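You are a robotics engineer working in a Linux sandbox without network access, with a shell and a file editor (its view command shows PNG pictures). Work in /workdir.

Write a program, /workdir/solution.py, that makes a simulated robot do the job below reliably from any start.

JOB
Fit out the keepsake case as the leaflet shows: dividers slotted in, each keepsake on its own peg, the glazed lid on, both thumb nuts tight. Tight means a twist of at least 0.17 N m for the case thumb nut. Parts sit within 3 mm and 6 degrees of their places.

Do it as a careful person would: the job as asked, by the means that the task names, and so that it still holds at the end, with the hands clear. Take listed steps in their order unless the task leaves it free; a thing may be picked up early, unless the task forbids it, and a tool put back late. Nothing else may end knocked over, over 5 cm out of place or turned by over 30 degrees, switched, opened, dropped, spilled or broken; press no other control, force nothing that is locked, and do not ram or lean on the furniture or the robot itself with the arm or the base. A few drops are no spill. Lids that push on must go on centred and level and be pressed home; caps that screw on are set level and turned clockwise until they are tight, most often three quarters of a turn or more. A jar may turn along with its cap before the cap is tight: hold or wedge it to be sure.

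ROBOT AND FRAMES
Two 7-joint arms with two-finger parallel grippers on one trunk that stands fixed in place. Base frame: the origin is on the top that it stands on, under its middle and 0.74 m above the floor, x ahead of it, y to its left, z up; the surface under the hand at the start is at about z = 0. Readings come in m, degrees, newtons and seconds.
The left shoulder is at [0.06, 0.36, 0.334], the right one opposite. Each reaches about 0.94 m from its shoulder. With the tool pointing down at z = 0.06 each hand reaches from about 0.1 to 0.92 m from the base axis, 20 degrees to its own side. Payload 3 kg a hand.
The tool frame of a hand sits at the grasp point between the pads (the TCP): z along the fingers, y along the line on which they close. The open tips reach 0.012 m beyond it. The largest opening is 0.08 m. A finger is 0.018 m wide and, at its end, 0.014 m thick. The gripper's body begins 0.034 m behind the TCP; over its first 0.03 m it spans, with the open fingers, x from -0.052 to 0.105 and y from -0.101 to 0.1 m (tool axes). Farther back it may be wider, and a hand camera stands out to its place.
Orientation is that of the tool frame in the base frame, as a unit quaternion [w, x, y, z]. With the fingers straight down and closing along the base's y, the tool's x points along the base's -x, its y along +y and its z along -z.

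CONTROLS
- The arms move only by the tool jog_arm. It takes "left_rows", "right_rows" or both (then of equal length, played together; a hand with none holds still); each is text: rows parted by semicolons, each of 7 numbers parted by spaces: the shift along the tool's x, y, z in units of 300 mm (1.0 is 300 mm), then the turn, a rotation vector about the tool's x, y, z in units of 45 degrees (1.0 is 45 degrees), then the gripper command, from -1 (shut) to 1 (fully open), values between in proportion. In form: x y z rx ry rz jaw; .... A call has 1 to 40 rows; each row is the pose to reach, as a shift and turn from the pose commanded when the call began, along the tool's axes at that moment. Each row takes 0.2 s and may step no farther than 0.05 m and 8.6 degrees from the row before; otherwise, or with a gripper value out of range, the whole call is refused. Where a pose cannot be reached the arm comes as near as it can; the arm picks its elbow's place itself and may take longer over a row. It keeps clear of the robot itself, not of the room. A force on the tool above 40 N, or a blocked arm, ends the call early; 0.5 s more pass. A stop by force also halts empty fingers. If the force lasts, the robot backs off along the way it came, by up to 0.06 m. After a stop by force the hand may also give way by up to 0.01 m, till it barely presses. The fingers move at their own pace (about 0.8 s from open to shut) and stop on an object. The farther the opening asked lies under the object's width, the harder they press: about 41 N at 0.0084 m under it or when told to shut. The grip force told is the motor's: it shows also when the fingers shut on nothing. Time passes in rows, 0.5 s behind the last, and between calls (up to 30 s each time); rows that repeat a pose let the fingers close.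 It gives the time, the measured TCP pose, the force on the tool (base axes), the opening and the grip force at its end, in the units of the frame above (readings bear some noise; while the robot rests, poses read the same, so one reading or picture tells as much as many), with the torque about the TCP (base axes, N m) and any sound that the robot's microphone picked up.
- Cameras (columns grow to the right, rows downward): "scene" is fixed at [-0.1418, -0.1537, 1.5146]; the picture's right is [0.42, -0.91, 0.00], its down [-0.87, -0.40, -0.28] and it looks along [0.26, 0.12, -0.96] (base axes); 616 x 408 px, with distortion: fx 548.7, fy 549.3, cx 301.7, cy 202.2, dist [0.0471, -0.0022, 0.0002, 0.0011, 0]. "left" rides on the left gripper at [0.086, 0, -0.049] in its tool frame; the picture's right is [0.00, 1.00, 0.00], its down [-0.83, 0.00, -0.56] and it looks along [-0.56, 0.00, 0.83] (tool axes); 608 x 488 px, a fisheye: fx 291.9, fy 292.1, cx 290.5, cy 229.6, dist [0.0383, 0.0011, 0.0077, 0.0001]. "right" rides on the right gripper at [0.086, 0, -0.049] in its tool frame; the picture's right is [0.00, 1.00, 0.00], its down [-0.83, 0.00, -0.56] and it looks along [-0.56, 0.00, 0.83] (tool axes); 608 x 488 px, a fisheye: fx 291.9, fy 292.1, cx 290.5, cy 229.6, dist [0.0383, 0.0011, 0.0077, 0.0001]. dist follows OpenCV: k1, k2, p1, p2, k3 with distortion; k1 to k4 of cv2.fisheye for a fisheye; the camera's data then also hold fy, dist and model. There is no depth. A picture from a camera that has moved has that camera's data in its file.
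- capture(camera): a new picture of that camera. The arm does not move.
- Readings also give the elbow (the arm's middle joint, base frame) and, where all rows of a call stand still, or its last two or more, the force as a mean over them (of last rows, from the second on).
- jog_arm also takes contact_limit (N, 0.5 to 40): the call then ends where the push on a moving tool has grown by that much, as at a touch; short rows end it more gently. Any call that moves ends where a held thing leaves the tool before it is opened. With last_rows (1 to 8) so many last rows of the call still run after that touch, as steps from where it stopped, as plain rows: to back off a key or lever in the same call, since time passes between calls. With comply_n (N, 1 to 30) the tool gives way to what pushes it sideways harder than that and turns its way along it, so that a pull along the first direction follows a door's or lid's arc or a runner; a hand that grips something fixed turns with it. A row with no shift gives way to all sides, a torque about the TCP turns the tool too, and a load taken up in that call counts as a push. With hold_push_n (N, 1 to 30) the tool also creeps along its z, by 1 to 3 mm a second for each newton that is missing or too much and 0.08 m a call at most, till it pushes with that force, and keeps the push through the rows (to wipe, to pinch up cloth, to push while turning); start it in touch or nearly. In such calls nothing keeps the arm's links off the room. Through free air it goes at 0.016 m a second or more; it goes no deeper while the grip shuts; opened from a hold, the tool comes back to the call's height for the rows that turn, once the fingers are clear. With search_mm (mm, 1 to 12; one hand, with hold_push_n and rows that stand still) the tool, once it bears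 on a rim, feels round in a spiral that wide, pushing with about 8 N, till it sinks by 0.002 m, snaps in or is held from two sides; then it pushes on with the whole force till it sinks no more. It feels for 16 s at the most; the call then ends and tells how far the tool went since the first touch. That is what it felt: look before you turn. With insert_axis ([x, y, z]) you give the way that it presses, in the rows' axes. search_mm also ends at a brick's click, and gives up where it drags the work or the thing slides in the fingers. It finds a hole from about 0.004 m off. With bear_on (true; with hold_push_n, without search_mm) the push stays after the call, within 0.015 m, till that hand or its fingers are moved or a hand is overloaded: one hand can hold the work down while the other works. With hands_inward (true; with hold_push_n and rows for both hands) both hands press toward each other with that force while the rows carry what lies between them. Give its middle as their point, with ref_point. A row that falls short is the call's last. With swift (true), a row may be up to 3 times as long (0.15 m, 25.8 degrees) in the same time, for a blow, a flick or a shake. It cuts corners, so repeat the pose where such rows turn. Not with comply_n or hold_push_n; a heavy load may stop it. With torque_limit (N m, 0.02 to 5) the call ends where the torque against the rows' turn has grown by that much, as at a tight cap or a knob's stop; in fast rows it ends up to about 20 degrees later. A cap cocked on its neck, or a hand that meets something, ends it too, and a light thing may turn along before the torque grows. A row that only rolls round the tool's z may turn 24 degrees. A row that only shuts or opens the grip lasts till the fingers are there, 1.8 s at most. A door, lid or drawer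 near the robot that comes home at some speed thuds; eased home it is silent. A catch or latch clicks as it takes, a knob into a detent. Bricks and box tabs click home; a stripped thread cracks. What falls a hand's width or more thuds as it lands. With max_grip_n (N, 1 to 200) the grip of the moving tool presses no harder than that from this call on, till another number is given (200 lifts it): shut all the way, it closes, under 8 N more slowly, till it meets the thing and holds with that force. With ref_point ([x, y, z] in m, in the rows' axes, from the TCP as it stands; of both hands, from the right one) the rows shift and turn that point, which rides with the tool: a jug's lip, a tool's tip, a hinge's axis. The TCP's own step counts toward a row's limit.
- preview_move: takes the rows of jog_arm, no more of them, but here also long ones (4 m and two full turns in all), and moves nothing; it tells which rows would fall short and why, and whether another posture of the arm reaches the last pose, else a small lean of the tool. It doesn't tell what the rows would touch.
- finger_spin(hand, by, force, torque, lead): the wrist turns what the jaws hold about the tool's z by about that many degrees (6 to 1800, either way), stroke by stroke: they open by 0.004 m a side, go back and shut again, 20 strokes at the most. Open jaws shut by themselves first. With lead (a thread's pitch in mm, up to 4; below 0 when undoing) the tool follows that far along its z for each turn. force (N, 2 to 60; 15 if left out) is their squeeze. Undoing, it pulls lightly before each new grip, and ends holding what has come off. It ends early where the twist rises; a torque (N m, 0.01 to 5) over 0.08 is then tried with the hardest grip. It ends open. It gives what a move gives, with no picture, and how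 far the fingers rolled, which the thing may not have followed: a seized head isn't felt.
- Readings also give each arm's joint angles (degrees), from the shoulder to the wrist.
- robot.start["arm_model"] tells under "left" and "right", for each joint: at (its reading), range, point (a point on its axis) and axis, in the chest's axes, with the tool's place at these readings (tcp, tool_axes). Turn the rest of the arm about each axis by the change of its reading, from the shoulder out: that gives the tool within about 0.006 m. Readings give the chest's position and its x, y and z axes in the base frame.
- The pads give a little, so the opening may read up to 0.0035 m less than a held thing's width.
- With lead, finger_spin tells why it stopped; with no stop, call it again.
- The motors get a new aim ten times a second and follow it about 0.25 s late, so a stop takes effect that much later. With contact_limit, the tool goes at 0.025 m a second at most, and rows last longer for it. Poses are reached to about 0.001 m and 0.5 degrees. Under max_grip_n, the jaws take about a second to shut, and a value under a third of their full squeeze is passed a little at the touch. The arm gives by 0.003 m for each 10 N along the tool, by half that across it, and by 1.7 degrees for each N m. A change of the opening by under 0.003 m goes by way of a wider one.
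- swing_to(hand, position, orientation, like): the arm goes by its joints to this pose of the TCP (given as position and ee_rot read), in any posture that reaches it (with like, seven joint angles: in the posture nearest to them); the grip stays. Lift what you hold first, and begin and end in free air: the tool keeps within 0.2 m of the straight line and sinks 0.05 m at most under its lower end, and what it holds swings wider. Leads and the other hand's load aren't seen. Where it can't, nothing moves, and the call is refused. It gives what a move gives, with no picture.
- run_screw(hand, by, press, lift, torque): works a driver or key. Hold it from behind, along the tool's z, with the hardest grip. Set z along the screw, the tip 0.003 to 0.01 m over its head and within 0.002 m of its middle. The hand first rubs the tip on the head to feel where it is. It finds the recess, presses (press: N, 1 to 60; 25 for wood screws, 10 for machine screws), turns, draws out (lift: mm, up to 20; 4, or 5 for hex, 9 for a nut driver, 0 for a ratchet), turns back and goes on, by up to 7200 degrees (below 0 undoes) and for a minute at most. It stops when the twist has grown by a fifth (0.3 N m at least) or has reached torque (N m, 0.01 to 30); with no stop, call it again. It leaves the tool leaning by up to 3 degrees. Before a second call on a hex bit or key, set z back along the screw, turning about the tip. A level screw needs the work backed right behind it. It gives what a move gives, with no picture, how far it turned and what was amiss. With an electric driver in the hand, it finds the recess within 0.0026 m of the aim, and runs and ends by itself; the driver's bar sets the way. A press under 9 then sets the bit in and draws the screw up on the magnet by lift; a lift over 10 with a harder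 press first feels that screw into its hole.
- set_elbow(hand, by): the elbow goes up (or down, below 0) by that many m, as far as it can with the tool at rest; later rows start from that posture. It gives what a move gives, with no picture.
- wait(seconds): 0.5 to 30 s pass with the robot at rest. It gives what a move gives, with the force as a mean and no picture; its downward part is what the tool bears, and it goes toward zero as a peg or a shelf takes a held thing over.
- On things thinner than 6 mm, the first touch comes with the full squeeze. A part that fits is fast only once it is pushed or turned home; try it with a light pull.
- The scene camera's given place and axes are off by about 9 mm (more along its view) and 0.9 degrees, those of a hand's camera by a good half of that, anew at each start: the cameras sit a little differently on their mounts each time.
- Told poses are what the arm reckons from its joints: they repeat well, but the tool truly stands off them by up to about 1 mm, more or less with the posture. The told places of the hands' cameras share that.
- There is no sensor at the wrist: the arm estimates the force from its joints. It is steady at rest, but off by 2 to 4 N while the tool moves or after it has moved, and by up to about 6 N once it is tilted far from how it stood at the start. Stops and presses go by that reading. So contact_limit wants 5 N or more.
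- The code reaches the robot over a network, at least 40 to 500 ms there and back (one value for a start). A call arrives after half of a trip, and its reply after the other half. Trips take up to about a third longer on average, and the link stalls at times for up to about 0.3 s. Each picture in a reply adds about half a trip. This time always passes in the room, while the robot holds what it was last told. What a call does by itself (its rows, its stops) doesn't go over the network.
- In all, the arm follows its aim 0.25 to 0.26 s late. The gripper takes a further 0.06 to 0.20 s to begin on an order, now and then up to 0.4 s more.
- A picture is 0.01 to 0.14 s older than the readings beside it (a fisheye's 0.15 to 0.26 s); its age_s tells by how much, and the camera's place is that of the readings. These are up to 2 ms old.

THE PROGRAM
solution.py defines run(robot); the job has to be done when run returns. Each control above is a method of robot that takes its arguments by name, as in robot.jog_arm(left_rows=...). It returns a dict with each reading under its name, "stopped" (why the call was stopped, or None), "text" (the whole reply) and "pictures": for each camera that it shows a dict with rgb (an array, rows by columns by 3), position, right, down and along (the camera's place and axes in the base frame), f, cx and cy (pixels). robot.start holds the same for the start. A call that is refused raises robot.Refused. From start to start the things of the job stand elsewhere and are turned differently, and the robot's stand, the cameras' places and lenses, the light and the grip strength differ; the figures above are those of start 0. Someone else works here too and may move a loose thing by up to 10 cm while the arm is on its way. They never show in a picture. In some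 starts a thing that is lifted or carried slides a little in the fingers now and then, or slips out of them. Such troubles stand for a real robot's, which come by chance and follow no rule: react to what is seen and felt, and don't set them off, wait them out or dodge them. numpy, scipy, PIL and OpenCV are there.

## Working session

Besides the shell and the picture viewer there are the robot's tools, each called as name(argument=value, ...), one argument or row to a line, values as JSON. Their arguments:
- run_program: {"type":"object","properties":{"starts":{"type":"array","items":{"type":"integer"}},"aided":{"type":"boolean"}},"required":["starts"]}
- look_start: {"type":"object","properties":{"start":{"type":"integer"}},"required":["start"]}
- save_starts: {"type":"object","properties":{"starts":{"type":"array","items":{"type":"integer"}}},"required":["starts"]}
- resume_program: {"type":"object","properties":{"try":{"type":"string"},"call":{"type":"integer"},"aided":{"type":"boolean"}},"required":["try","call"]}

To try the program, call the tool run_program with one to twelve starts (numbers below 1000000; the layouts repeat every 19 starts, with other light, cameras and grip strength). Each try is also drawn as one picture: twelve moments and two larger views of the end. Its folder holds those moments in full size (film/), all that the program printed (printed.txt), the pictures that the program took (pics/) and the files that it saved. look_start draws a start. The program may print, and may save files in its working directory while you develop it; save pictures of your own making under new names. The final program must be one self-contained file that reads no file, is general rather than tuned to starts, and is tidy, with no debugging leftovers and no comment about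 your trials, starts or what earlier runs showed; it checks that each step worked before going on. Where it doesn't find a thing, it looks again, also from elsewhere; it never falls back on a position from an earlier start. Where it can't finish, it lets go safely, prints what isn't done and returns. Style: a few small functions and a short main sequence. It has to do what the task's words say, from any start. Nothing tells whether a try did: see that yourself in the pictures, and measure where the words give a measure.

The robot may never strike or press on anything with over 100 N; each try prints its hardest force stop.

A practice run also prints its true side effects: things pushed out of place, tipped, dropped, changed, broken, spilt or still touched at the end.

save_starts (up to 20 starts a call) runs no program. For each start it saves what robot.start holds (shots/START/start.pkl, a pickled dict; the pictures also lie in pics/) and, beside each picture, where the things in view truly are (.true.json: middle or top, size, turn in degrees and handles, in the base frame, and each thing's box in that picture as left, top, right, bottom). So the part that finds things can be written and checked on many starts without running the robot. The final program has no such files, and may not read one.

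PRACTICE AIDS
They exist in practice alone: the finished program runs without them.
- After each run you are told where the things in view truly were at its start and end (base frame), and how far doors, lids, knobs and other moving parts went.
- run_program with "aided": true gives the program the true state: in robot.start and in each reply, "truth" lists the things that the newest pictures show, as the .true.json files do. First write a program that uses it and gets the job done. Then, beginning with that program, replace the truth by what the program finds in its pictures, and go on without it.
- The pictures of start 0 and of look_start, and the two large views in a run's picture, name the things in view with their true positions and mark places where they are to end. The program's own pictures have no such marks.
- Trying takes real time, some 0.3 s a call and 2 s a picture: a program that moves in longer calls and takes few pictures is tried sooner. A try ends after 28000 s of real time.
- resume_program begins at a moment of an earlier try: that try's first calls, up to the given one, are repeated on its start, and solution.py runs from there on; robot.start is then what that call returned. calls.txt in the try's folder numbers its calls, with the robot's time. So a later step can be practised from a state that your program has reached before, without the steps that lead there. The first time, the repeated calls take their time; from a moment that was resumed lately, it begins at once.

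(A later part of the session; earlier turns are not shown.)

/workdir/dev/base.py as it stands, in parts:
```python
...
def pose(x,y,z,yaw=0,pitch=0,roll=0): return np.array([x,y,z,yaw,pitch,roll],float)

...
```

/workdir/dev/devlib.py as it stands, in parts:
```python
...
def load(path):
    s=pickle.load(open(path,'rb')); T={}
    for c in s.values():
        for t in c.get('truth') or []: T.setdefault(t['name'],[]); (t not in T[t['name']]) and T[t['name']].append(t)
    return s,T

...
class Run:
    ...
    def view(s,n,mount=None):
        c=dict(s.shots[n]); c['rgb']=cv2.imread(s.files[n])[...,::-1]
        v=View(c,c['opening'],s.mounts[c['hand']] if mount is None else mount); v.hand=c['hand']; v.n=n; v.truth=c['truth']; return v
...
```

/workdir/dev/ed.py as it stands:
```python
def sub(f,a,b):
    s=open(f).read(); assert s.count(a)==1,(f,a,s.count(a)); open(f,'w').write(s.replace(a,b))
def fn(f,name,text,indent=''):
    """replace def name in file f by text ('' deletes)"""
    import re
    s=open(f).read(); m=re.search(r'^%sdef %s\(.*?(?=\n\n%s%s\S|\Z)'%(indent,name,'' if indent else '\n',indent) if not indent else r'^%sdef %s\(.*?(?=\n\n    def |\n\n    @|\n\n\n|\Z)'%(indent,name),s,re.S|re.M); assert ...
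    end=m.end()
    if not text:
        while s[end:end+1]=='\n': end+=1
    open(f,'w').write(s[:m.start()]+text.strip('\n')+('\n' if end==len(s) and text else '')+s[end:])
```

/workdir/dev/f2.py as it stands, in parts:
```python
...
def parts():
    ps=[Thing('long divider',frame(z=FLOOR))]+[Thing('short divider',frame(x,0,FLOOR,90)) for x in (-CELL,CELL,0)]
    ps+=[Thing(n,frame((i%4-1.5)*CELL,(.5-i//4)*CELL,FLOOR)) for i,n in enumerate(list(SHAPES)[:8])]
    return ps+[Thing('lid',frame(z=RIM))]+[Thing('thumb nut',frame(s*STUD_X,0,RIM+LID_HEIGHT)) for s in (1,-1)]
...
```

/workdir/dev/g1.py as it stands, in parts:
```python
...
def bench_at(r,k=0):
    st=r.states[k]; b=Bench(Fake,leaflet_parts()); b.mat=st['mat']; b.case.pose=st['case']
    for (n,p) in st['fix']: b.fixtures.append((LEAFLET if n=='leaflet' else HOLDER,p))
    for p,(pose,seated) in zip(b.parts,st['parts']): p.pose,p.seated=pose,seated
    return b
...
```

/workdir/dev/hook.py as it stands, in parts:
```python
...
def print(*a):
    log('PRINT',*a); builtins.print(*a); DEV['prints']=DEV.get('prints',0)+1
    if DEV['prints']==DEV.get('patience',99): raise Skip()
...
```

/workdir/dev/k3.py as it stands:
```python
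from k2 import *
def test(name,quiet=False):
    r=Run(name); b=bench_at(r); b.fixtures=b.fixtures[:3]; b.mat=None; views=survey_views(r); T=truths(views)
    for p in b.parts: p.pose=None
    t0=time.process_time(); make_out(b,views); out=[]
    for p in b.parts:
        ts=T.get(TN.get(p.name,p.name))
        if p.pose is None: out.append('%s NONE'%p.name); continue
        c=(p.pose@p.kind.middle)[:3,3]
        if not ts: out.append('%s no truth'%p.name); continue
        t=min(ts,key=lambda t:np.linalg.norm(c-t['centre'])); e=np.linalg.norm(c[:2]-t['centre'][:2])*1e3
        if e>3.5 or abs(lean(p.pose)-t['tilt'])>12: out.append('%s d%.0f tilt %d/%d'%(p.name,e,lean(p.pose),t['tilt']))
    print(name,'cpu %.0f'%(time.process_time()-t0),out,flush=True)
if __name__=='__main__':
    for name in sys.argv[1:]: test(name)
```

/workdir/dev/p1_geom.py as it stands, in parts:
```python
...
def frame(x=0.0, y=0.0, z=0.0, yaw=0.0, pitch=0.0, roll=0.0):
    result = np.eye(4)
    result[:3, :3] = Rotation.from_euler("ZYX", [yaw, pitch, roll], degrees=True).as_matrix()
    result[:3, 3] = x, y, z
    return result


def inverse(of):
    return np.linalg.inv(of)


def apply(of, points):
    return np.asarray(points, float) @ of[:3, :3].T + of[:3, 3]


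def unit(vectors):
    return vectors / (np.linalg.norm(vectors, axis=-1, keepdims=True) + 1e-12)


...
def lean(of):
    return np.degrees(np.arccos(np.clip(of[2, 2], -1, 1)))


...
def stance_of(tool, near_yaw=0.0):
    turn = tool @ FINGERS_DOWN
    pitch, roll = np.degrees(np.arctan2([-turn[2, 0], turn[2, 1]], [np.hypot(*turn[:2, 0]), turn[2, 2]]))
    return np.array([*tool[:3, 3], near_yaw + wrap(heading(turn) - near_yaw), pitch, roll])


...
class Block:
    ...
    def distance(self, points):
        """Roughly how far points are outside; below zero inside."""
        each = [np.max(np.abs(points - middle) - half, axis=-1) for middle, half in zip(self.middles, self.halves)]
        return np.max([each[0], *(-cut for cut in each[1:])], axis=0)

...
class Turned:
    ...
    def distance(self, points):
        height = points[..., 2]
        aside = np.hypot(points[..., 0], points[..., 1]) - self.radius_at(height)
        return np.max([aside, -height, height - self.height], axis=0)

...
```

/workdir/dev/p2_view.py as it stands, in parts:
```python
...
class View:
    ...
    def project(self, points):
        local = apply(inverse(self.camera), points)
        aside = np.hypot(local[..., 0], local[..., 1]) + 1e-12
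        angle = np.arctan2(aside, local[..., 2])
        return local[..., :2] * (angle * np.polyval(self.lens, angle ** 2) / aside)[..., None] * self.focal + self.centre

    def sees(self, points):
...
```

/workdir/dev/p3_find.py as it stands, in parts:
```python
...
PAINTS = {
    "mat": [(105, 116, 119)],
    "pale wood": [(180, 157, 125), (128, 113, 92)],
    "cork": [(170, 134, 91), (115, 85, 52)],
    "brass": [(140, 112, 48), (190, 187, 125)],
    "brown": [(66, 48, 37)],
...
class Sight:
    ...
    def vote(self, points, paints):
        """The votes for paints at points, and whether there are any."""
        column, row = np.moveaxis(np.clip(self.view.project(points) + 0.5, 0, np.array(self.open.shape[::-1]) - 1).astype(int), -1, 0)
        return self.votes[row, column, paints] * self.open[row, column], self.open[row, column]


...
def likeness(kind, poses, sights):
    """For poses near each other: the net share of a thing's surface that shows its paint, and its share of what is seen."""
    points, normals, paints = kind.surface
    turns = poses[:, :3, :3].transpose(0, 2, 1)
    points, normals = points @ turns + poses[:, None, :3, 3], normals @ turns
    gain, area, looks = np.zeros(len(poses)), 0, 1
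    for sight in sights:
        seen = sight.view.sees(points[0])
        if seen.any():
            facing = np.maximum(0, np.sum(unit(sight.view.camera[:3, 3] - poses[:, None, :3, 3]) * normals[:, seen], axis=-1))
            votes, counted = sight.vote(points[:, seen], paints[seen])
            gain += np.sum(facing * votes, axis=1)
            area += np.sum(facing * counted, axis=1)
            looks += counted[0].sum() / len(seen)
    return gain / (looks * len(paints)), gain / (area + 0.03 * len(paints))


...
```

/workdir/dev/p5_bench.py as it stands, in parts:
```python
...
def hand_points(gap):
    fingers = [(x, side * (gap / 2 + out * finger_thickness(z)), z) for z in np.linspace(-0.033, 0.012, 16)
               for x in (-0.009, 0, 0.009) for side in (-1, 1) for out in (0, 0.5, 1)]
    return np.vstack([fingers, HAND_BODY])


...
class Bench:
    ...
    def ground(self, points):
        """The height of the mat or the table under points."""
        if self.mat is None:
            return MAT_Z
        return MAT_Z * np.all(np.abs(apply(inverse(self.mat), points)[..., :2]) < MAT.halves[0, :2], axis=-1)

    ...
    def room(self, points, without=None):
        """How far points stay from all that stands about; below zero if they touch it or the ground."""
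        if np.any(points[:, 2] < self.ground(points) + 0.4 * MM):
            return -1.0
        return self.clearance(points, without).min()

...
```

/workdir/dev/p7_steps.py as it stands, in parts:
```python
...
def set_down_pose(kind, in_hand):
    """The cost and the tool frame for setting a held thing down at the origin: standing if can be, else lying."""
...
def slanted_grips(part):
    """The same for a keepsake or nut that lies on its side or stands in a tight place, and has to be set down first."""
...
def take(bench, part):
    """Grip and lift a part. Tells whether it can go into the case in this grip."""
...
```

```bash
cd /workdir/dev; python - <<'E'
from ed import *
sub('p1_geom.py','''        each = [np.max(np.abs(points - middle) - half, axis=-1) for middle, half in zip(self.middles, self.halves)]
''','''        axes = np.moveaxis(points, -1, 0)
        each = [np.max([np.abs(axis - middle) - half for axis, middle, half in zip(axes, *box)], axis=0)
                for box in zip(self.middles, self.halves)]
''')
sub('p3_find.py','''            facing = np.maximum(0, np.sum(unit(sight.view.camera[:3, 3] - poses[:, None, :3, 3]) * normals[:, seen], axis=-1))
''','''            facing = np.maximum(0, normals[:, seen] @ unit(sight.view.camera[:3, 3] - poses[:, :3, 3])[..., None])[..., 0]
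''')
sub('p3_find.py','''        column, row = np.moveaxis(np.clip(self.view.project(points) + 0.5, 0, np.array(self.open.shape[::-1]) - 1).astype(int), -1, 0)
        return self.votes[row, column, paints] * self.open[row, column], self.open[row, column]
''','''        pixels = np.int32(self.view.project(points) + 0.5)
        index = np.ravel_multi_index((pixels[..., 1], pixels[..., 0]), self.open.shape, mode="clip")
        counted = self.open.take(index)
        return np.float32(self.votes.take(index * len(PAINTS) + paints)) * counted, counted
''')
sub('p2_view.py','''        local = apply(inverse(self.camera), points)
        aside = np.hypot(local[..., 0], local[..., 1]) + 1e-12
        angle = np.arctan2(aside, local[..., 2])
        return local[..., :2] * (angle * np.polyval(self.lens, angle ** 2) / aside)[..., None] * self.focal + self.centre
''','''        x, y, z = np.moveaxis(apply(inverse(self.camera), points), -1, 0)
        aside = np.sqrt(x * x + y * y) + 1e-12
        angle = np.arctan2(aside, z)
        scale = angle * np.polyval(self.lens, angle ** 2) / aside
        return np.stack([x * scale * self.focal[0] + self.centre[0], y * scale * self.focal[1] + self.centre[1]], axis=-1)
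''')
sub('p1_geom.py','np.hypot(points[..., 0], points[..., 1]) - self.radius_at','np.sqrt(points[..., 0] ** 2 + points[..., 1] ** 2) - self.radius_at')
E
export OMP_NUM_THREADS=1 OPENBLAS_NUM_THREADS=1
(python k3.py 022_start{18,22,24,25,20} 021_start{0,1,4} > /tmp/k3a.log 2>&1 &) ; (python k3.py 022_start{28,23,26,27} 021_start{6,7} 017_start{0,4,6} > /tmp/k3b.log 2>&1 &) ; 
python - <<'E'
from g1 import *
from h1 import best
r=Run('022_start23'); b=bench_at(r,len(r.states)-1); p=b.parts[9]
v=r.view(265); t=[t for t in v.truth if t['name']=='chess pawn'][0]; print(t)
p.pose=frame(.219,-.08,.0182,150+180,100)@inverse(p.kind.middle)
for yaw in (330,150):
  p.pose=frame(.219,-.08,.0182,yaw,100)@inverse(p.kind.middle)
  gs=[(c,g) for c,g in slanted_grips(p) if c<9]
  print(yaw,len(gs))
  for c,g in sorted(gs,key=lambda x:x[0])[:400:25]:
    tool=p.pose@g; pts=apply(tool,hand_points(p.kind.gap)); sd=set_down_pose(p.kind,inverse(g))[1]
    print('%.1f'%c,(stance_of(tool)*[1e3,1e3,1e3,1,1,1]).round(),'low %.1f'%((pts[:,2]-b.ground(pts)).min()*1e3),'room %.1f'%(b.room(pts,p)*1e3),'place pitch %d tilt %d'%(stance_of(sd)[4],lean(sd@inverse(g))))
E
```

```text
{'name': 'chess pawn', 'centre': [0.22, -0.08, 0.019], 'size': [0.026, 0.026, 0.038], 'yaw': 82.0, 'tilt': 99, 'foot_top_z': [0.0, 0.038]}
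330 253
1.4 [226. -84.  19. 150. -39.  -0.] low -18.8 room -1000.0 place pitch 59 tilt 0
2.2 [231. -87.  22. 150. -39.  -0.] low -16.4 room -1000.0 place pitch 59 tilt 0
2.5 [229. -87.  21. -17.  56.  18.] low -9.6 room -1000.0 place pitch -36 tilt 7
2.9 [225. -84.  20. 150. -30.  -0.] low -4.1 room -1000.0 place pitch 59 tilt 10
3.1 [222. -81.  20. -41.  53. -16.] low -8.6 room -1000.0 place pitch -33 tilt 13
3.2 [234. -89.  21. -30.  57.   0.] low -6.7 room -1000.0 place pitch -39 tilt 4
3.6 [221. -81.  21. 150. -30.  -0.] low -3.3 room -1000.0 place pitch 56 tilt 12
3.8 [231. -89.  24. 155. -32. -12.] low -5.8 room -1000.0 place pitch 62 tilt 4
4.2 [223. -82.  24. 150. -27.  -0.] low 0.5 room 12.4 place pitch 59 tilt 12
4.7 [222. -82.  24. 150. -24.  -0.] low 0.8 room 14.7 place pitch 59 tilt 15
5.3 [230. -88.  25. 153. -24. -11.] low -4.1 room -1000.0 place pitch 62 tilt 13
150 246
1.4 [212. -76.  19. -30. -39.   0.] low -9.8 room -1000.0 place pitch 59 tilt 0
2.2 [207. -73.  22. -30. -39.   0.] low -7.4 room -1000.0 place pitch 59 tilt 0
2.5 [209. -73.  21. 163.  56.  18.] low -7.2 room -1000.0 place pitch -36 tilt 7
2.9 [213. -76.  20. -30. -30.   0.] low -4.1 room -1000.0 place pitch 59 tilt 9
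3.1 [216. -79.  20. 139.  53. -16.] low -8.6 room -1000.0 place pitch -33 tilt 13
3.2 [204. -71.  21. 150.  57.  -0.] low -1.7 room -1000.0 place pitch -39 tilt 4
3.6 [217. -79.  21. -30. -30.   0.] low -3.3 room -1000.0 place pitch 56 tilt 12
3.8 [206. -73.  21. 141.  47. -15.] low -7.7 room -1000.0 place pitch -39 tilt 13
4.2 [216. -77.  24. -27. -27. -11.] low -4.7 room -1000.0 place pitch 59 tilt 13
4.7 [215. -76.  26. -26. -30. -11.] low -3.3 room -1000.0 place pitch 59 tilt 10
```

```bash
cd /workdir/dev; grep -h 'preview\|jog_arm' ../runs/022_start28/log.txt | sed -E 's/row [0-9]+(, [0-9]+)* \(/(/; s/hand would fall short://; s/another posture of the arm reaches the last pose/OTHER/' | cut -c1-170 | sed -n '1,14p'; echo; cat ../runs/022*/log.txt | grep -h 'preview' | sed -E 's/.*\(row [0-9]+: ([^;]*);.*/\1/' | sort | uniq -c | sort -rn | head; python - <<'E'
import pickle
s=pickle.load(open('/workdir/shots/0/start.pkl','rb'))
m=s['arm_model']['left']
for k,v in m.items(): print(k,v)
E
cat /tmp/k3a.log /tmp/k3b.log
```

```text
#88 t147 preview right  (row 16: the arm would meet the other arm; short by 0.001 m and 115.0 degrees; another posture of the arm reaches the last p
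#89 t147 preview right  (row 16: the arm would meet the other arm; short by 0.002 m and 146.0 degrees; another posture of the arm reaches th
#118 t187 preview right  (row 16: the arm would meet the other arm; short by 0.002 m and 116.0 degrees; another posture of the arm reaches the last p
#119 t187 preview right  (row 16: the arm would meet the other arm; short by 0.002 m and 149.0 degrees; another posture of the arm reaches th
#140 t218 preview right  (row 4: the arm would meet the other arm; short by 0.011 m and 0.0 degrees; another posture of the arm reaches the l
#141 t218 preview right  (row 18: the arm would meet the other arm; short by 0.0 m and 25.0 degrees; another posture of the arm reaches t
#152 t230 preview right  (row 16: the arm would meet the other arm; short by 0.002 m and 190.0 degrees; another posture of the arm reaches the last p
#157 t237 preview right  (row 4: the arm would meet the other arm; short by 0.012 m and 7.0 degrees; another posture of the arm reaches the l
#158 t237 preview right  (row 17: the arm would meet the robot's body; short by 0.001 m and 47.0 degrees; another posture of the 
#173 t259 preview right  (row 5: the arm would meet the other arm; short by 0.007 m and 8.0 degrees; another posture of the arm re
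#174 t259 preview right  (row 17: the arm would meet the other arm; short by 0.001 m and 143.0 degrees; another postu
#176 t264 jog_arm  None ['right hand out of reach, approached as far as the arm can: (row 2: the arm would meet the other arm; short by 0.008 m and 0.0 degrees)']
#177 t264 preview right  (row 1: the arm would meet the other arm; short by 0.02 m and 2.0 degrees; anothe
#178 t264 preview right  (row 1: the arm would meet the other arm; short by 0.021 m and 3.0 degrees; another posture o

    116 the arm would meet the other arm
     41 the arm would meet the robot's body
     21 joint 3, 7 at its end (1 is at the shoulder)
     13 joint 2, 7 at its end (1 is at the shoulder)
     11 joint 7 at its end (1 is at the shoulder)
      1 joint 2, 4 at its end (1 is at the shoulder)
      1 #380 t752 preview right hand would fall short: row 3, 4, 5, 6, 7, 8, 9, 10, 11, 12, 13, 14, 15, 16, 17, 18, 19, 20, 21, 22, 23, 24, 25, 26, 27, 28 (row 3: the arm would meet the 
      1 #379 t752 preview right hand would fall short: row 3, 4, 5, 6, 7, 8, 9, 10, 11, 12, 13, 14, 15, 16, 17, 18, 19, 20, 21, 22, 23, 24, 25, 26, 27, 28, 29, 30, 31 (row 3: the arm wou
      1 #373 t744 preview right hand would fall short: row 4, 5, 6, 7, 8, 9, 10, 11, 12, 13, 14, 15, 16, 17, 18, 19, 20, 21, 22, 23, 24, 25, 26, 27, 28, 29, 30, 31 (row 4: the arm would 
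      1 #372 t744 preview right hand would fall short: row 4, 5, 6, 7, 8, 9, 10, 11, 12, 13, 14, 15, 16, 17, 18, 19, 20, 21, 22, 23, 24, 25, 26, 27, 28 (row 4: the arm would meet the oth
at [14.99, 7.31, 4.75, 114.33, -0.74, 58.27, 20.09]
range [[-164.0, 164.0], [-99.0, 99.0], [-164.0, 164.0], [6.0, 174.0], [-164.0, 164.0], [-33.0, 179.0], [-209.0, 119.0]]
point [[0.06, 0.36, 0.0], [0.06, 0.36, 0.0], [0.0988, 0.3496, 0.3135], [0.1758, 0.3219, 0.303], [0.524, 0.1958, 0.172], [0.524, 0.1958, 0.172], [0.6068, 0.1655, 0.0652]]
axis [[0.0, 0.0, -1.0], [0.2586, 0.966, 0.0], [-0.1229, 0.0329, -0.9919], [0.3371, 0.9414, -0.0105], [-0.7999, 0.2923, 0.5241], [0.3435, 0.9391, 0.0005], [-0.0021, 0.0002, 1.0]]
slides [False, False, False, False, False, False, False]
tcp [0.607, 0.1655, -0.0348]
tool_axes [[-1.0, 0.0, -0.0021], [0.0, 1.0, -0.0002], [0.0021, -0.0002, -1.0]]
022_start18 cpu 36 ['pine cone d4 tilt 92/0', 'toy lighthouse d1124 tilt 83/0']
022_start28 cpu 42 []
```

View /workdir/runs/022_start28/film/11_281s.png

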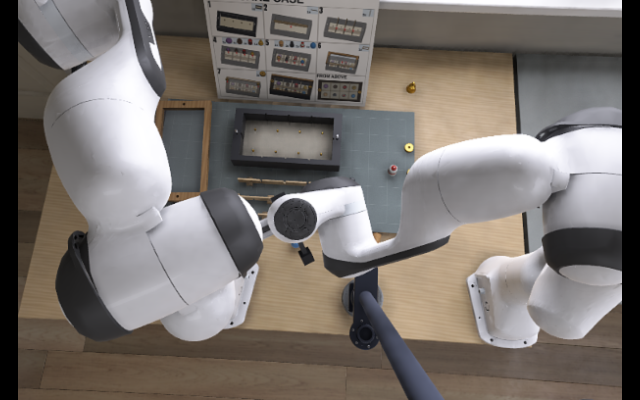

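```bash
cd /workdir/dev; wc -l p*.py; cat /tmp/k3a.log /tmp/k3b.log
```

```text
  209 p1_geom.py
  151 p2_view.py
  232 p3_find.py
  109 p4_arm.py
  125 p5_bench.py
  131 p6_survey.py
  315 p7_steps.py
   50 prof.py
 1322 total
022_start18 cpu 36 ['pine cone d4 tilt 92/0', 'toy lighthouse d1124 tilt 83/0']
022_start22 cpu 41 ['thread reel d2 tilt 17/0']
022_start28 cpu 42 []
022_start23 cpu 42 []
```

```bash
cd /workdir/dev; cat p1_geom.py p2_view.py
```

```text
"""Fit out the keepsake case: dividers, keepsakes, lid and thumb nuts, in the leaflet's order.

Lengths are in metres and angles in degrees. A frame is a 4 x 4 matrix; a part's frame sits in the
middle of its underside, with z up. A stance is a tool pose as x, y, z, yaw, pitch, roll, where
all angles zero means fingers down and the camera on the robot's side.
"""
import itertools
from collections import namedtuple
from functools import cached_property

import cv2
import numpy as np
from scipy.ndimage import gaussian_filter, gaussian_filter1d
from scipy.spatial.transform import Rotation

MM = 0.001
UP = np.array([0.0, 0.0, 1.0])
SPOKES = np.array([[np.cos(angle), np.sin(angle), 0] for angle in np.radians(np.arange(0, 360, 6))])


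class Trouble(Exception):
    """A step did not work out."""


# ---------------------------------------------------------------- frames

def frame(x=0.0, y=0.0, z=0.0, yaw=0.0, pitch=0.0, roll=0.0):
    result = np.eye(4)
    result[:3, :3] = Rotation.from_euler("ZYX", [yaw, pitch, roll], degrees=True).as_matrix()
    result[:3, 3] = x, y, z
    return result


def inverse(of):
    return np.linalg.inv(of)


def apply(of, points):
    return np.asarray(points, float) @ of[:3, :3].T + of[:3, 3]


def unit(vectors):
    return vectors / (np.linalg.norm(vectors, axis=-1, keepdims=True) + 1e-12)


def heading(of, axis=0):
    return np.degrees(np.arctan2(of[1, axis], of[0, axis]))


def lean(of):
    return np.degrees(np.arccos(np.clip(of[2, 2], -1, 1)))


def wrap(angle, period=360):
    return (angle + period / 2) % period - period / 2


def level(of, z):
    return frame(*of[:2, 3], z, heading(of))


def apart(one, other):
    """The distance between two frames and the angle between their z axes."""
    between = inverse(one) @ other
    return np.array([np.linalg.norm(between[:3, 3]), lean(between)])


FINGERS_DOWN = frame(pitch=180)


def tool_frame(stance):
    return frame(*stance) @ FINGERS_DOWN


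def stance_of(tool, near_yaw=0.0):
    turn = tool @ FINGERS_DOWN
    pitch, roll = np.degrees(np.arctan2([-turn[2, 0], turn[2, 1]], [np.hypot(*turn[:2, 0]), turn[2, 2]]))
    return np.array([*tool[:3, 3], near_yaw + wrap(heading(turn) - near_yaw), pitch, roll])


# ---------------------------------------------------------------- shapes (sizes given in mm)

class Block:
    """A box with boxes cut out of it; each is (middle x, middle y, length, width, bottom, top)."""

    def __init__(self, box, *cuts):
        boxes = np.array([box, *cuts], float) * MM
        self.middles = np.c_[boxes[:, :2], boxes[:, 4:].mean(1)]
        self.halves = np.c_[boxes[:, 2:4], boxes[:, 5] - boxes[:, 4]] / 2
        self.height = boxes[0, 5]
        self.points, self.tangents = self._creases()

    def distance(self, points):
        """Roughly how far points are outside; below zero inside."""
        axes = np.moveaxis(points, -1, 0)
        each = [np.max([np.abs(axis - middle) - half for axis, middle, half in zip(axes, *box)], axis=0)
                for box in zip(self.middles, self.halves)]
        return np.max([each[0], *(-cut for cut in each[1:])], axis=0)

    def edges(self, eye):
        return self.points, self.tangents

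    def skin(self, spacing=0.005):
        """Points on the faces of the uncut box."""
        middle, half = self.middles[0], self.halves[0]
        steps = np.stack(np.meshgrid(*(np.linspace(-1, 1, int(2 * h / spacing) + 2) for h in half)), axis=-1).reshape(-1, 3)
        return middle + half * steps[np.abs(steps).max(1) == 1]

    def _creases(self):
        points, tangents = [], []
        signs = np.array(list(itertools.product((-1, 1), repeat=2)))
        lows, highs = self.middles - self.halves, self.middles + self.halves
        lows, highs = np.maximum(lows, lows[0]), np.minimum(highs, highs[0])
        for (middle, half), axis, sign in itertools.product(zip((lows + highs) / 2, (highs - lows) / 2), range(3), signs):
            along, *across = np.roll(np.eye(3), -axis, axis=0)
            count = int(np.clip(half[axis] / (2.5 * MM), 5, 40))
            line = middle + (np.linspace(-1, 1, 2 * count + 1)[1::2, None] * along + sign @ across) * half
            solid = (self.distance(line[:, None] + signs @ across * 0.1 * MM) < 0).sum(1)
            points.extend(line[solid % 2 == 1])
            tangents.extend([along] * np.sum(solid % 2))
        return np.array(points), np.array(tangents)


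class Turned:
    """A solid of revolution; its profile is a row of (radius, height) from the foot up."""

    def __init__(self, *profile):
        self.radii, self.heights = np.array(profile, float).T * MM
        self.height, self.radius = self.heights[-1], self.radii.max()

    def radius_at(self, height):
        return np.interp(height, self.heights, self.radii)

    def distance(self, points):
        height = points[..., 2]
        aside = np.sqrt(points[..., 0] ** 2 + points[..., 1] ** 2) - self.radius_at(height)
        return np.max([aside, -height, height - self.height], axis=0)

    def skin(self):
        return np.vstack([radius * SPOKES[::5] + height * UP for radius, height in zip(self.radii, self.heights)])

    def edges(self, eye):
        """Points on the outline as seen from eye, with the outline's direction."""
        points = [radius * SPOKES + height * UP for radius, height in zip(self.radii, self.heights)]
        tangents = [np.cross(UP, SPOKES)] * len(points)
        for low, high in itertools.pairwise(np.c_[self.radii, self.heights]):
            flare, rise = high - low
            grazing = (low[0] + flare * (eye[2] - low[1]) / rise) / (np.hypot(*eye[:2]) + 1e-9)
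            for side in (-1, 1) if abs(grazing) < 1 else ():
                angle = np.arctan2(eye[1], eye[0]) + side * np.arccos(grazing)
                plane = np.array([[np.cos(angle), np.sin(angle), 0], UP])
                share = np.linspace(0, 1, int(np.hypot(flare, rise) / MM) + 2)[1:-1, None]
                points.append((low + share * (high - low)) @ plane)
                tangents.append(np.tile(unit((high - low) @ plane), (len(share), 1)))
        points, tangents = np.vstack(points), np.vstack(tangents)
        behind = ~blocked(self, points, 2 * points - eye, 0.04)
        return points[behind], tangents[behind]


class Assembly:
    """Shapes that belong together, each with its frame."""

    def __init__(self, *members):
        self.members = members

    def distance(self, points):
        return np.min([shape.distance(apply(inverse(pose), points)) for shape, pose in self.members], axis=0)

    def skin(self):
        return np.vstack([apply(pose, shape.skin()) for shape, pose in self.members])

    def edges(self, eye):
        each = [(pose, *shape.edges(apply(inverse(pose), eye))) for shape, pose in self.members]
        return (np.vstack([apply(pose, points) for pose, points, _ in each]),
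                np.vstack([tangents @ pose[:3, :3].T for pose, _, tangents in each]))


def blocked(shape, points, eye, length=0.1):
    """Whether shape stands in the first stretch of the way from each point to eye."""
    way = length * np.linspace(0.1, 1, 48)[:, None] ** 2
    return shape.distance(points[:, None] + unit(eye - points)[:, None] * way).min(1) < -0.1 * MM


MAT_Z = 0.009
FLOOR, RIM, PEG_TOP, STUD_TOP, STUD_X = 0.008, 0.049, 0.0155, 0.073, 0.133
DIVIDER_HEIGHT, LID_HEIGHT, CELL = 0.026, 0.016, 0.062
CASE = Block((0, 0, 288, 148, 0, 49), (0, 0, 244, 120, 8, 100))
LONG_DIVIDER = Block((0, 0, 249, 4, 0, 26), *[(x, 0, 4.8, 5, 12.7, 27) for x in (-62, 0, 62)])
SHORT_DIVIDER = Block((0, 0, 124.8, 4, 0, 26), (0, 0, 4.8, 5, -1, 13.3))
LID = Block((0, 0, 288, 148, 0, 16), (0, 0, 244, 116, -40, 56))
STUDS = Assembly(*[(Turned((6, 49), (6, 73)), frame(x)) for x in (-STUD_X, STUD_X)])
HOLDER = Block((0, 0, 18, 22, 0, 11))
MAT = Block((0, 0, 350, 700, 0, 9))
LEAFLET = Block((100, 0, 200, 420, 0, 323))
WALL = Block((272, 0, 200, 3000, 0, 900))
ARM_BASE = Assembly((Turned((78, 0), (72, 140), (65, 200), (65, 420)), frame()),
                    (Block((-80, 0, 150, 190, 0, 120)), frame()))
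MAST = Assembly((Turned((52, 0), (52, 30), (25, 31), (25, 600)), frame(-0.02)), (Block((-20, 0, 120, 50, 0, 115)), frame()))
SHAPES = {
    "urchin shell": Turned((8.5, 0), (13.5, 3.4), (15, 7), (15, 11.3), (13.3, 16.4), (9.2, 19.7), (3, 22)),
    "pine cone": Turned((7, 0), (11, 4.7), (13.4, 13.6), (12.4, 21.2), (8.1, 30), (3.1, 37)),
    "thread reel": Turned((12.3, 0), (13, 0.7), (13, 3), (11.7, 3.4), (11.7, 28.6), (13, 29), (13, 31.3), (12.3, 32)),
    "table bell": Turned((13.7, 0), (14, 1.2), (11.2, 4.5), (9.8, 17.5), (3, 23.5), (2.8, 29), (4.6, 31.1), (1.8, 36)),
    "bottle cork": Turned((11.9, 0), (10.4, 18.1), (13.4, 20.9), (13.6, 29.3), (7.8, 35)),
    "chess pawn": Turned((12.3, 0), (12.9, 6.5), (7.5, 10.5), (4.8, 22), (9.8, 23.3), (5.4, 24.5), (8.1, 30.5), (7.2, 35.5), (2.5, 38)),
    "toy lighthouse": Turned((12.3, 0), (8.6, 25.5), (10.5, 25.8), (10.5, 27), (6.4, 27.2), (7.1, 31.8), (0.7, 38)),
    "painted egg": Turned((5.9, 0), (10.4, 3.5), (12.4, 8.2), (13.2, 14.8), (12.3, 21.3), (9.7, 27.8), (5.7, 32.6), (1, 35)),
    "thumb nut": Turned((11.5, 0), (12.3, 0.8), (12.3, 9.2), (11.5, 10)),
}


# ---------------------------------------------------------------- pictures

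CAMERA_MOUNT = frame(0.086, 0, -0.049) @ frame(pitch=-34.2) @ frame(yaw=90)


def finger_thickness(z):
    """A finger's thickness at a place along the tool's z."""
    return np.interp(z, [-0.021, -0.005], [0.0236, 0.013])


class View:
    """A picture of a hand's fisheye camera; error is how the camera really sits on its mount."""

    def __init__(self, picture, gap, error):
        self.image = picture["rgb"].astype(np.float32)
        self.focal = np.array([picture["f"], picture["fy"]])
        self.centre = np.array([picture["cx"], picture["cy"]])
        self.lens = [*picture["dist"][::-1], 1.0]
        self.told = frame(*picture["position"])
        self.told[:3, :3] = Rotation.from_matrix(np.c_[picture["right"], picture["down"], picture["along"]]).as_matrix()
        self.tool = self.told @ inverse(CAMERA_MOUNT)
        self.camera = self.told @ error
        self.gap = gap

    def project(self, points):
        x, y, z = np.moveaxis(apply(inverse(self.camera), points), -1, 0)
        aside = np.sqrt(x * x + y * y) + 1e-12
        angle = np.arctan2(aside, z)
        scale = angle * np.polyval(self.lens, angle ** 2) / aside
        return np.stack([x * scale * self.focal[0] + self.centre[0], y * scale * self.focal[1] + self.centre[1]], axis=-1)

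    def sees(self, points):
        """Whether points are in the picture and not behind the hand itself."""
        pixels = self.project(points)
        seen = np.all((pixels > 4) & (pixels < np.array(self.image.shape[1::-1]) - 5), axis=-1)
        seen &= np.linalg.norm((pixels - self.centre) / self.focal, axis=-1) < 1.08
        eye = apply(inverse(self.tool), self.camera[:3, 3])
        way = apply(inverse(self.tool), points) - eye
        for x in (-0.009, -0.003, 0.003, 0.009):
            share = (x - eye[0]) / np.minimum(way[..., 0], -1e-9)
            out, z = np.abs(eye[1] + share * way[..., 1]) - self.gap / 2, eye[2] + share * way[..., 2]
            finger = (out > -MM) & (out < finger_thickness(z) + 3 * MM) & (z < 0.013)
            seen &= ~((share < 1) & (finger | (z < -0.031)))
        return seen


def sample(image, pixels):
    flat = pixels.reshape(-1, pixels.shape[-2], 2).astype(np.float32)
    return cv2.remap(image, flat, None, cv2.INTER_LINEAR).reshape(pixels.shape[:-1] + image.shape[2:])


# ---------------------------------------------------------------- fitting shapes to edges

Fit = namedtuple("Fit", "pose support count")
SCAN = np.arange(-24, 24.1, 0.25)


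def edge_scan(shape, pose, view, in_front=()):
    """The shape's visible edge points, their picture normals, and the edge strength along those."""
    eye = apply(inverse(pose), view.camera[:3, 3])
    points, tangents = shape.edges(eye)
    seen = view.sees(apply(pose, points))
    seen[seen] = ~blocked(shape, points[seen], eye)
    for other, other_pose in in_front:
        into = inverse(other_pose) @ pose
        seen[seen] = ~blocked(other, apply(into, points[seen]), apply(into, eye), 0.15)
    points, tangents = points[seen], tangents[seen]
    if len(points) < 3:
        return np.zeros((0, 3)), np.zeros((0, 2)), np.zeros((0, len(SCAN)))
    pixels = view.project(apply(pose, points))
    along = unit(view.project(apply(pose, points + 0.1 * MM * tangents)) - pixels)
    normals = along[:, ::-1] * [-1, 1]
    line = pixels[:, None] + SCAN[:, None] * normals[:, None]
    colours = np.mean([sample(view.image, line + shift * along[:, None]) for shift in (-1, 0, 1)], axis=0)
    return points, normals, 4 * np.linalg.norm(gaussian_filter1d(colours, 2.5, axis=1, order=1), axis=2)


def scan_index(offsets):
    return np.clip(np.rint((offsets - SCAN[0]) * 4).astype(int), 2, len(SCAN) - 3)


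def best_step(slopes, strength, now, reach):
    """The change of parameters that puts most points on edges, by a search that narrows down."""
    chance, rows, step = np.random.default_rng(0), np.arange(len(slopes)), np.zeros(len(now))
    for spread in np.geomspace(reach / 2, 0.4, 8):
        score = gaussian_filter1d(strength / (strength + 8), 4 * min(spread / 3, 1.2), axis=1)
        scatter = np.linalg.inv(slopes.T @ slopes / (len(rows) * spread ** 2) + np.eye(len(now)))
        tries = np.vstack([step, chance.multivariate_normal(step, scatter, 500)])
        merit = score[rows, scan_index(tries @ slopes.T)].mean(1) - 0.002 * np.sum((now + tries) ** 2, axis=1)
        step = tries[np.argsort(-merit)[:4]].mean(0)
    return step


def nearest_edges(strength, offsets):
    """The edge next to each offset, to a fraction of a pixel, and whether there is one."""
    rows = np.arange(len(offsets))
    peaks = (strength >= np.roll(strength, 1, 1)) & (strength >= np.roll(strength, -1, 1))
    at = scan_index(SCAN[np.argmax(peaks * strength * np.exp(-0.5 * (SCAN - offsets[:, None]) ** 2), axis=1)])
    before, peak, after = (strength[rows, at + shift] for shift in (-1, 0, 1))
    found = SCAN[at] + 0.125 * np.clip((after - before) / (2 * peak - before - after + 1e-9), -1, 1)
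    return found, (peak > 3) & (np.abs(found - offsets) < 2)


def fit_edges(shape, views, pose_in, spread, reaches, in_front=()):
    """Parameters that lay the shape's edges on those in the views; pose_in(view, parameters) places it."""
    spread = np.array(spread, float)
    now, probes = np.zeros(len(spread)), np.eye(len(spread)) * 1e-3
    for reach in reaches:
        slopes, strength = [], []
        for view in views:
            points, normals, scan = edge_scan(shape, pose_in(view, now * spread), view, in_front)
            base, *moved = (view.project(apply(pose_in(view, (now + probe) * spread), points)) for probe in (0, *probes))
            slopes.append(np.sum((np.array(moved) - base) * normals, axis=2).T / 1e-3)
            strength.append(scan)
        slopes, strength = np.vstack(slopes), np.vstack(strength)
        if len(slopes) < 12:
            return now * spread, 0.0, 0
        step = best_step(slopes, strength, now, reach) if reach > 1 else 0 * now
        for _ in range(6):
            found, there = nearest_edges(strength, slopes @ step)
            weights = there / (1 + ((found - slopes @ step) / 0.5) ** 2)
            step = np.linalg.solve(slopes.T * weights @ slopes + np.eye(len(now)), slopes.T @ (weights * found) - now)
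        now += step
    return now * spread, np.mean(there & (np.abs(found - slopes @ step) < 1)), len(slopes)


def fit(shape, guess, views, shift_mm, turn_deg, reaches=(8, 3, 1), in_front=(), about=0.0):
    """Refine a pose that is known to within shift_mm along its axes and turn_deg about them."""
    def pose_in(_, p):
        return guess @ frame(z=about) @ frame(*p[:3], *p[:2:-1]) @ frame(z=-about)

    spread = np.r_[np.broadcast_to(shift_mm, 3) * MM, np.broadcast_to(turn_deg, 3)]
    found, support, count = fit_edges(shape, views, pose_in, spread, reaches, in_front)
    return Fit(pose_in(None, found), support, count)


def fit_mount(views, case):
    """The camera's error on its mount and the case's pose, from uncorrected views of the case."""
    def pose_in(view, p):
        return view.told @ inverse(view.told @ frame(*p[:6])) @ guess @ frame(*p[6:])

    chance = np.random.default_rng(0)
    spread = [6 * MM, 6 * MM, 9 * MM, 0.8, 0.8, 0.8, 6 * MM, 6 * MM, 0.2 * MM, 2]
    for _ in range(16):
        guess = case @ frame(*chance.normal(size=4) * [7 * MM, 7 * MM, 0, 1])
        found, support, _ = fit_edges(CASE, views, pose_in, spread, (20, 10, 4, 1, 1))
        if support > 0.75:
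            return frame(*found[:6]), guess @ frame(*found[6:])
    raise Trouble("the pictures of the case do not agree")
```

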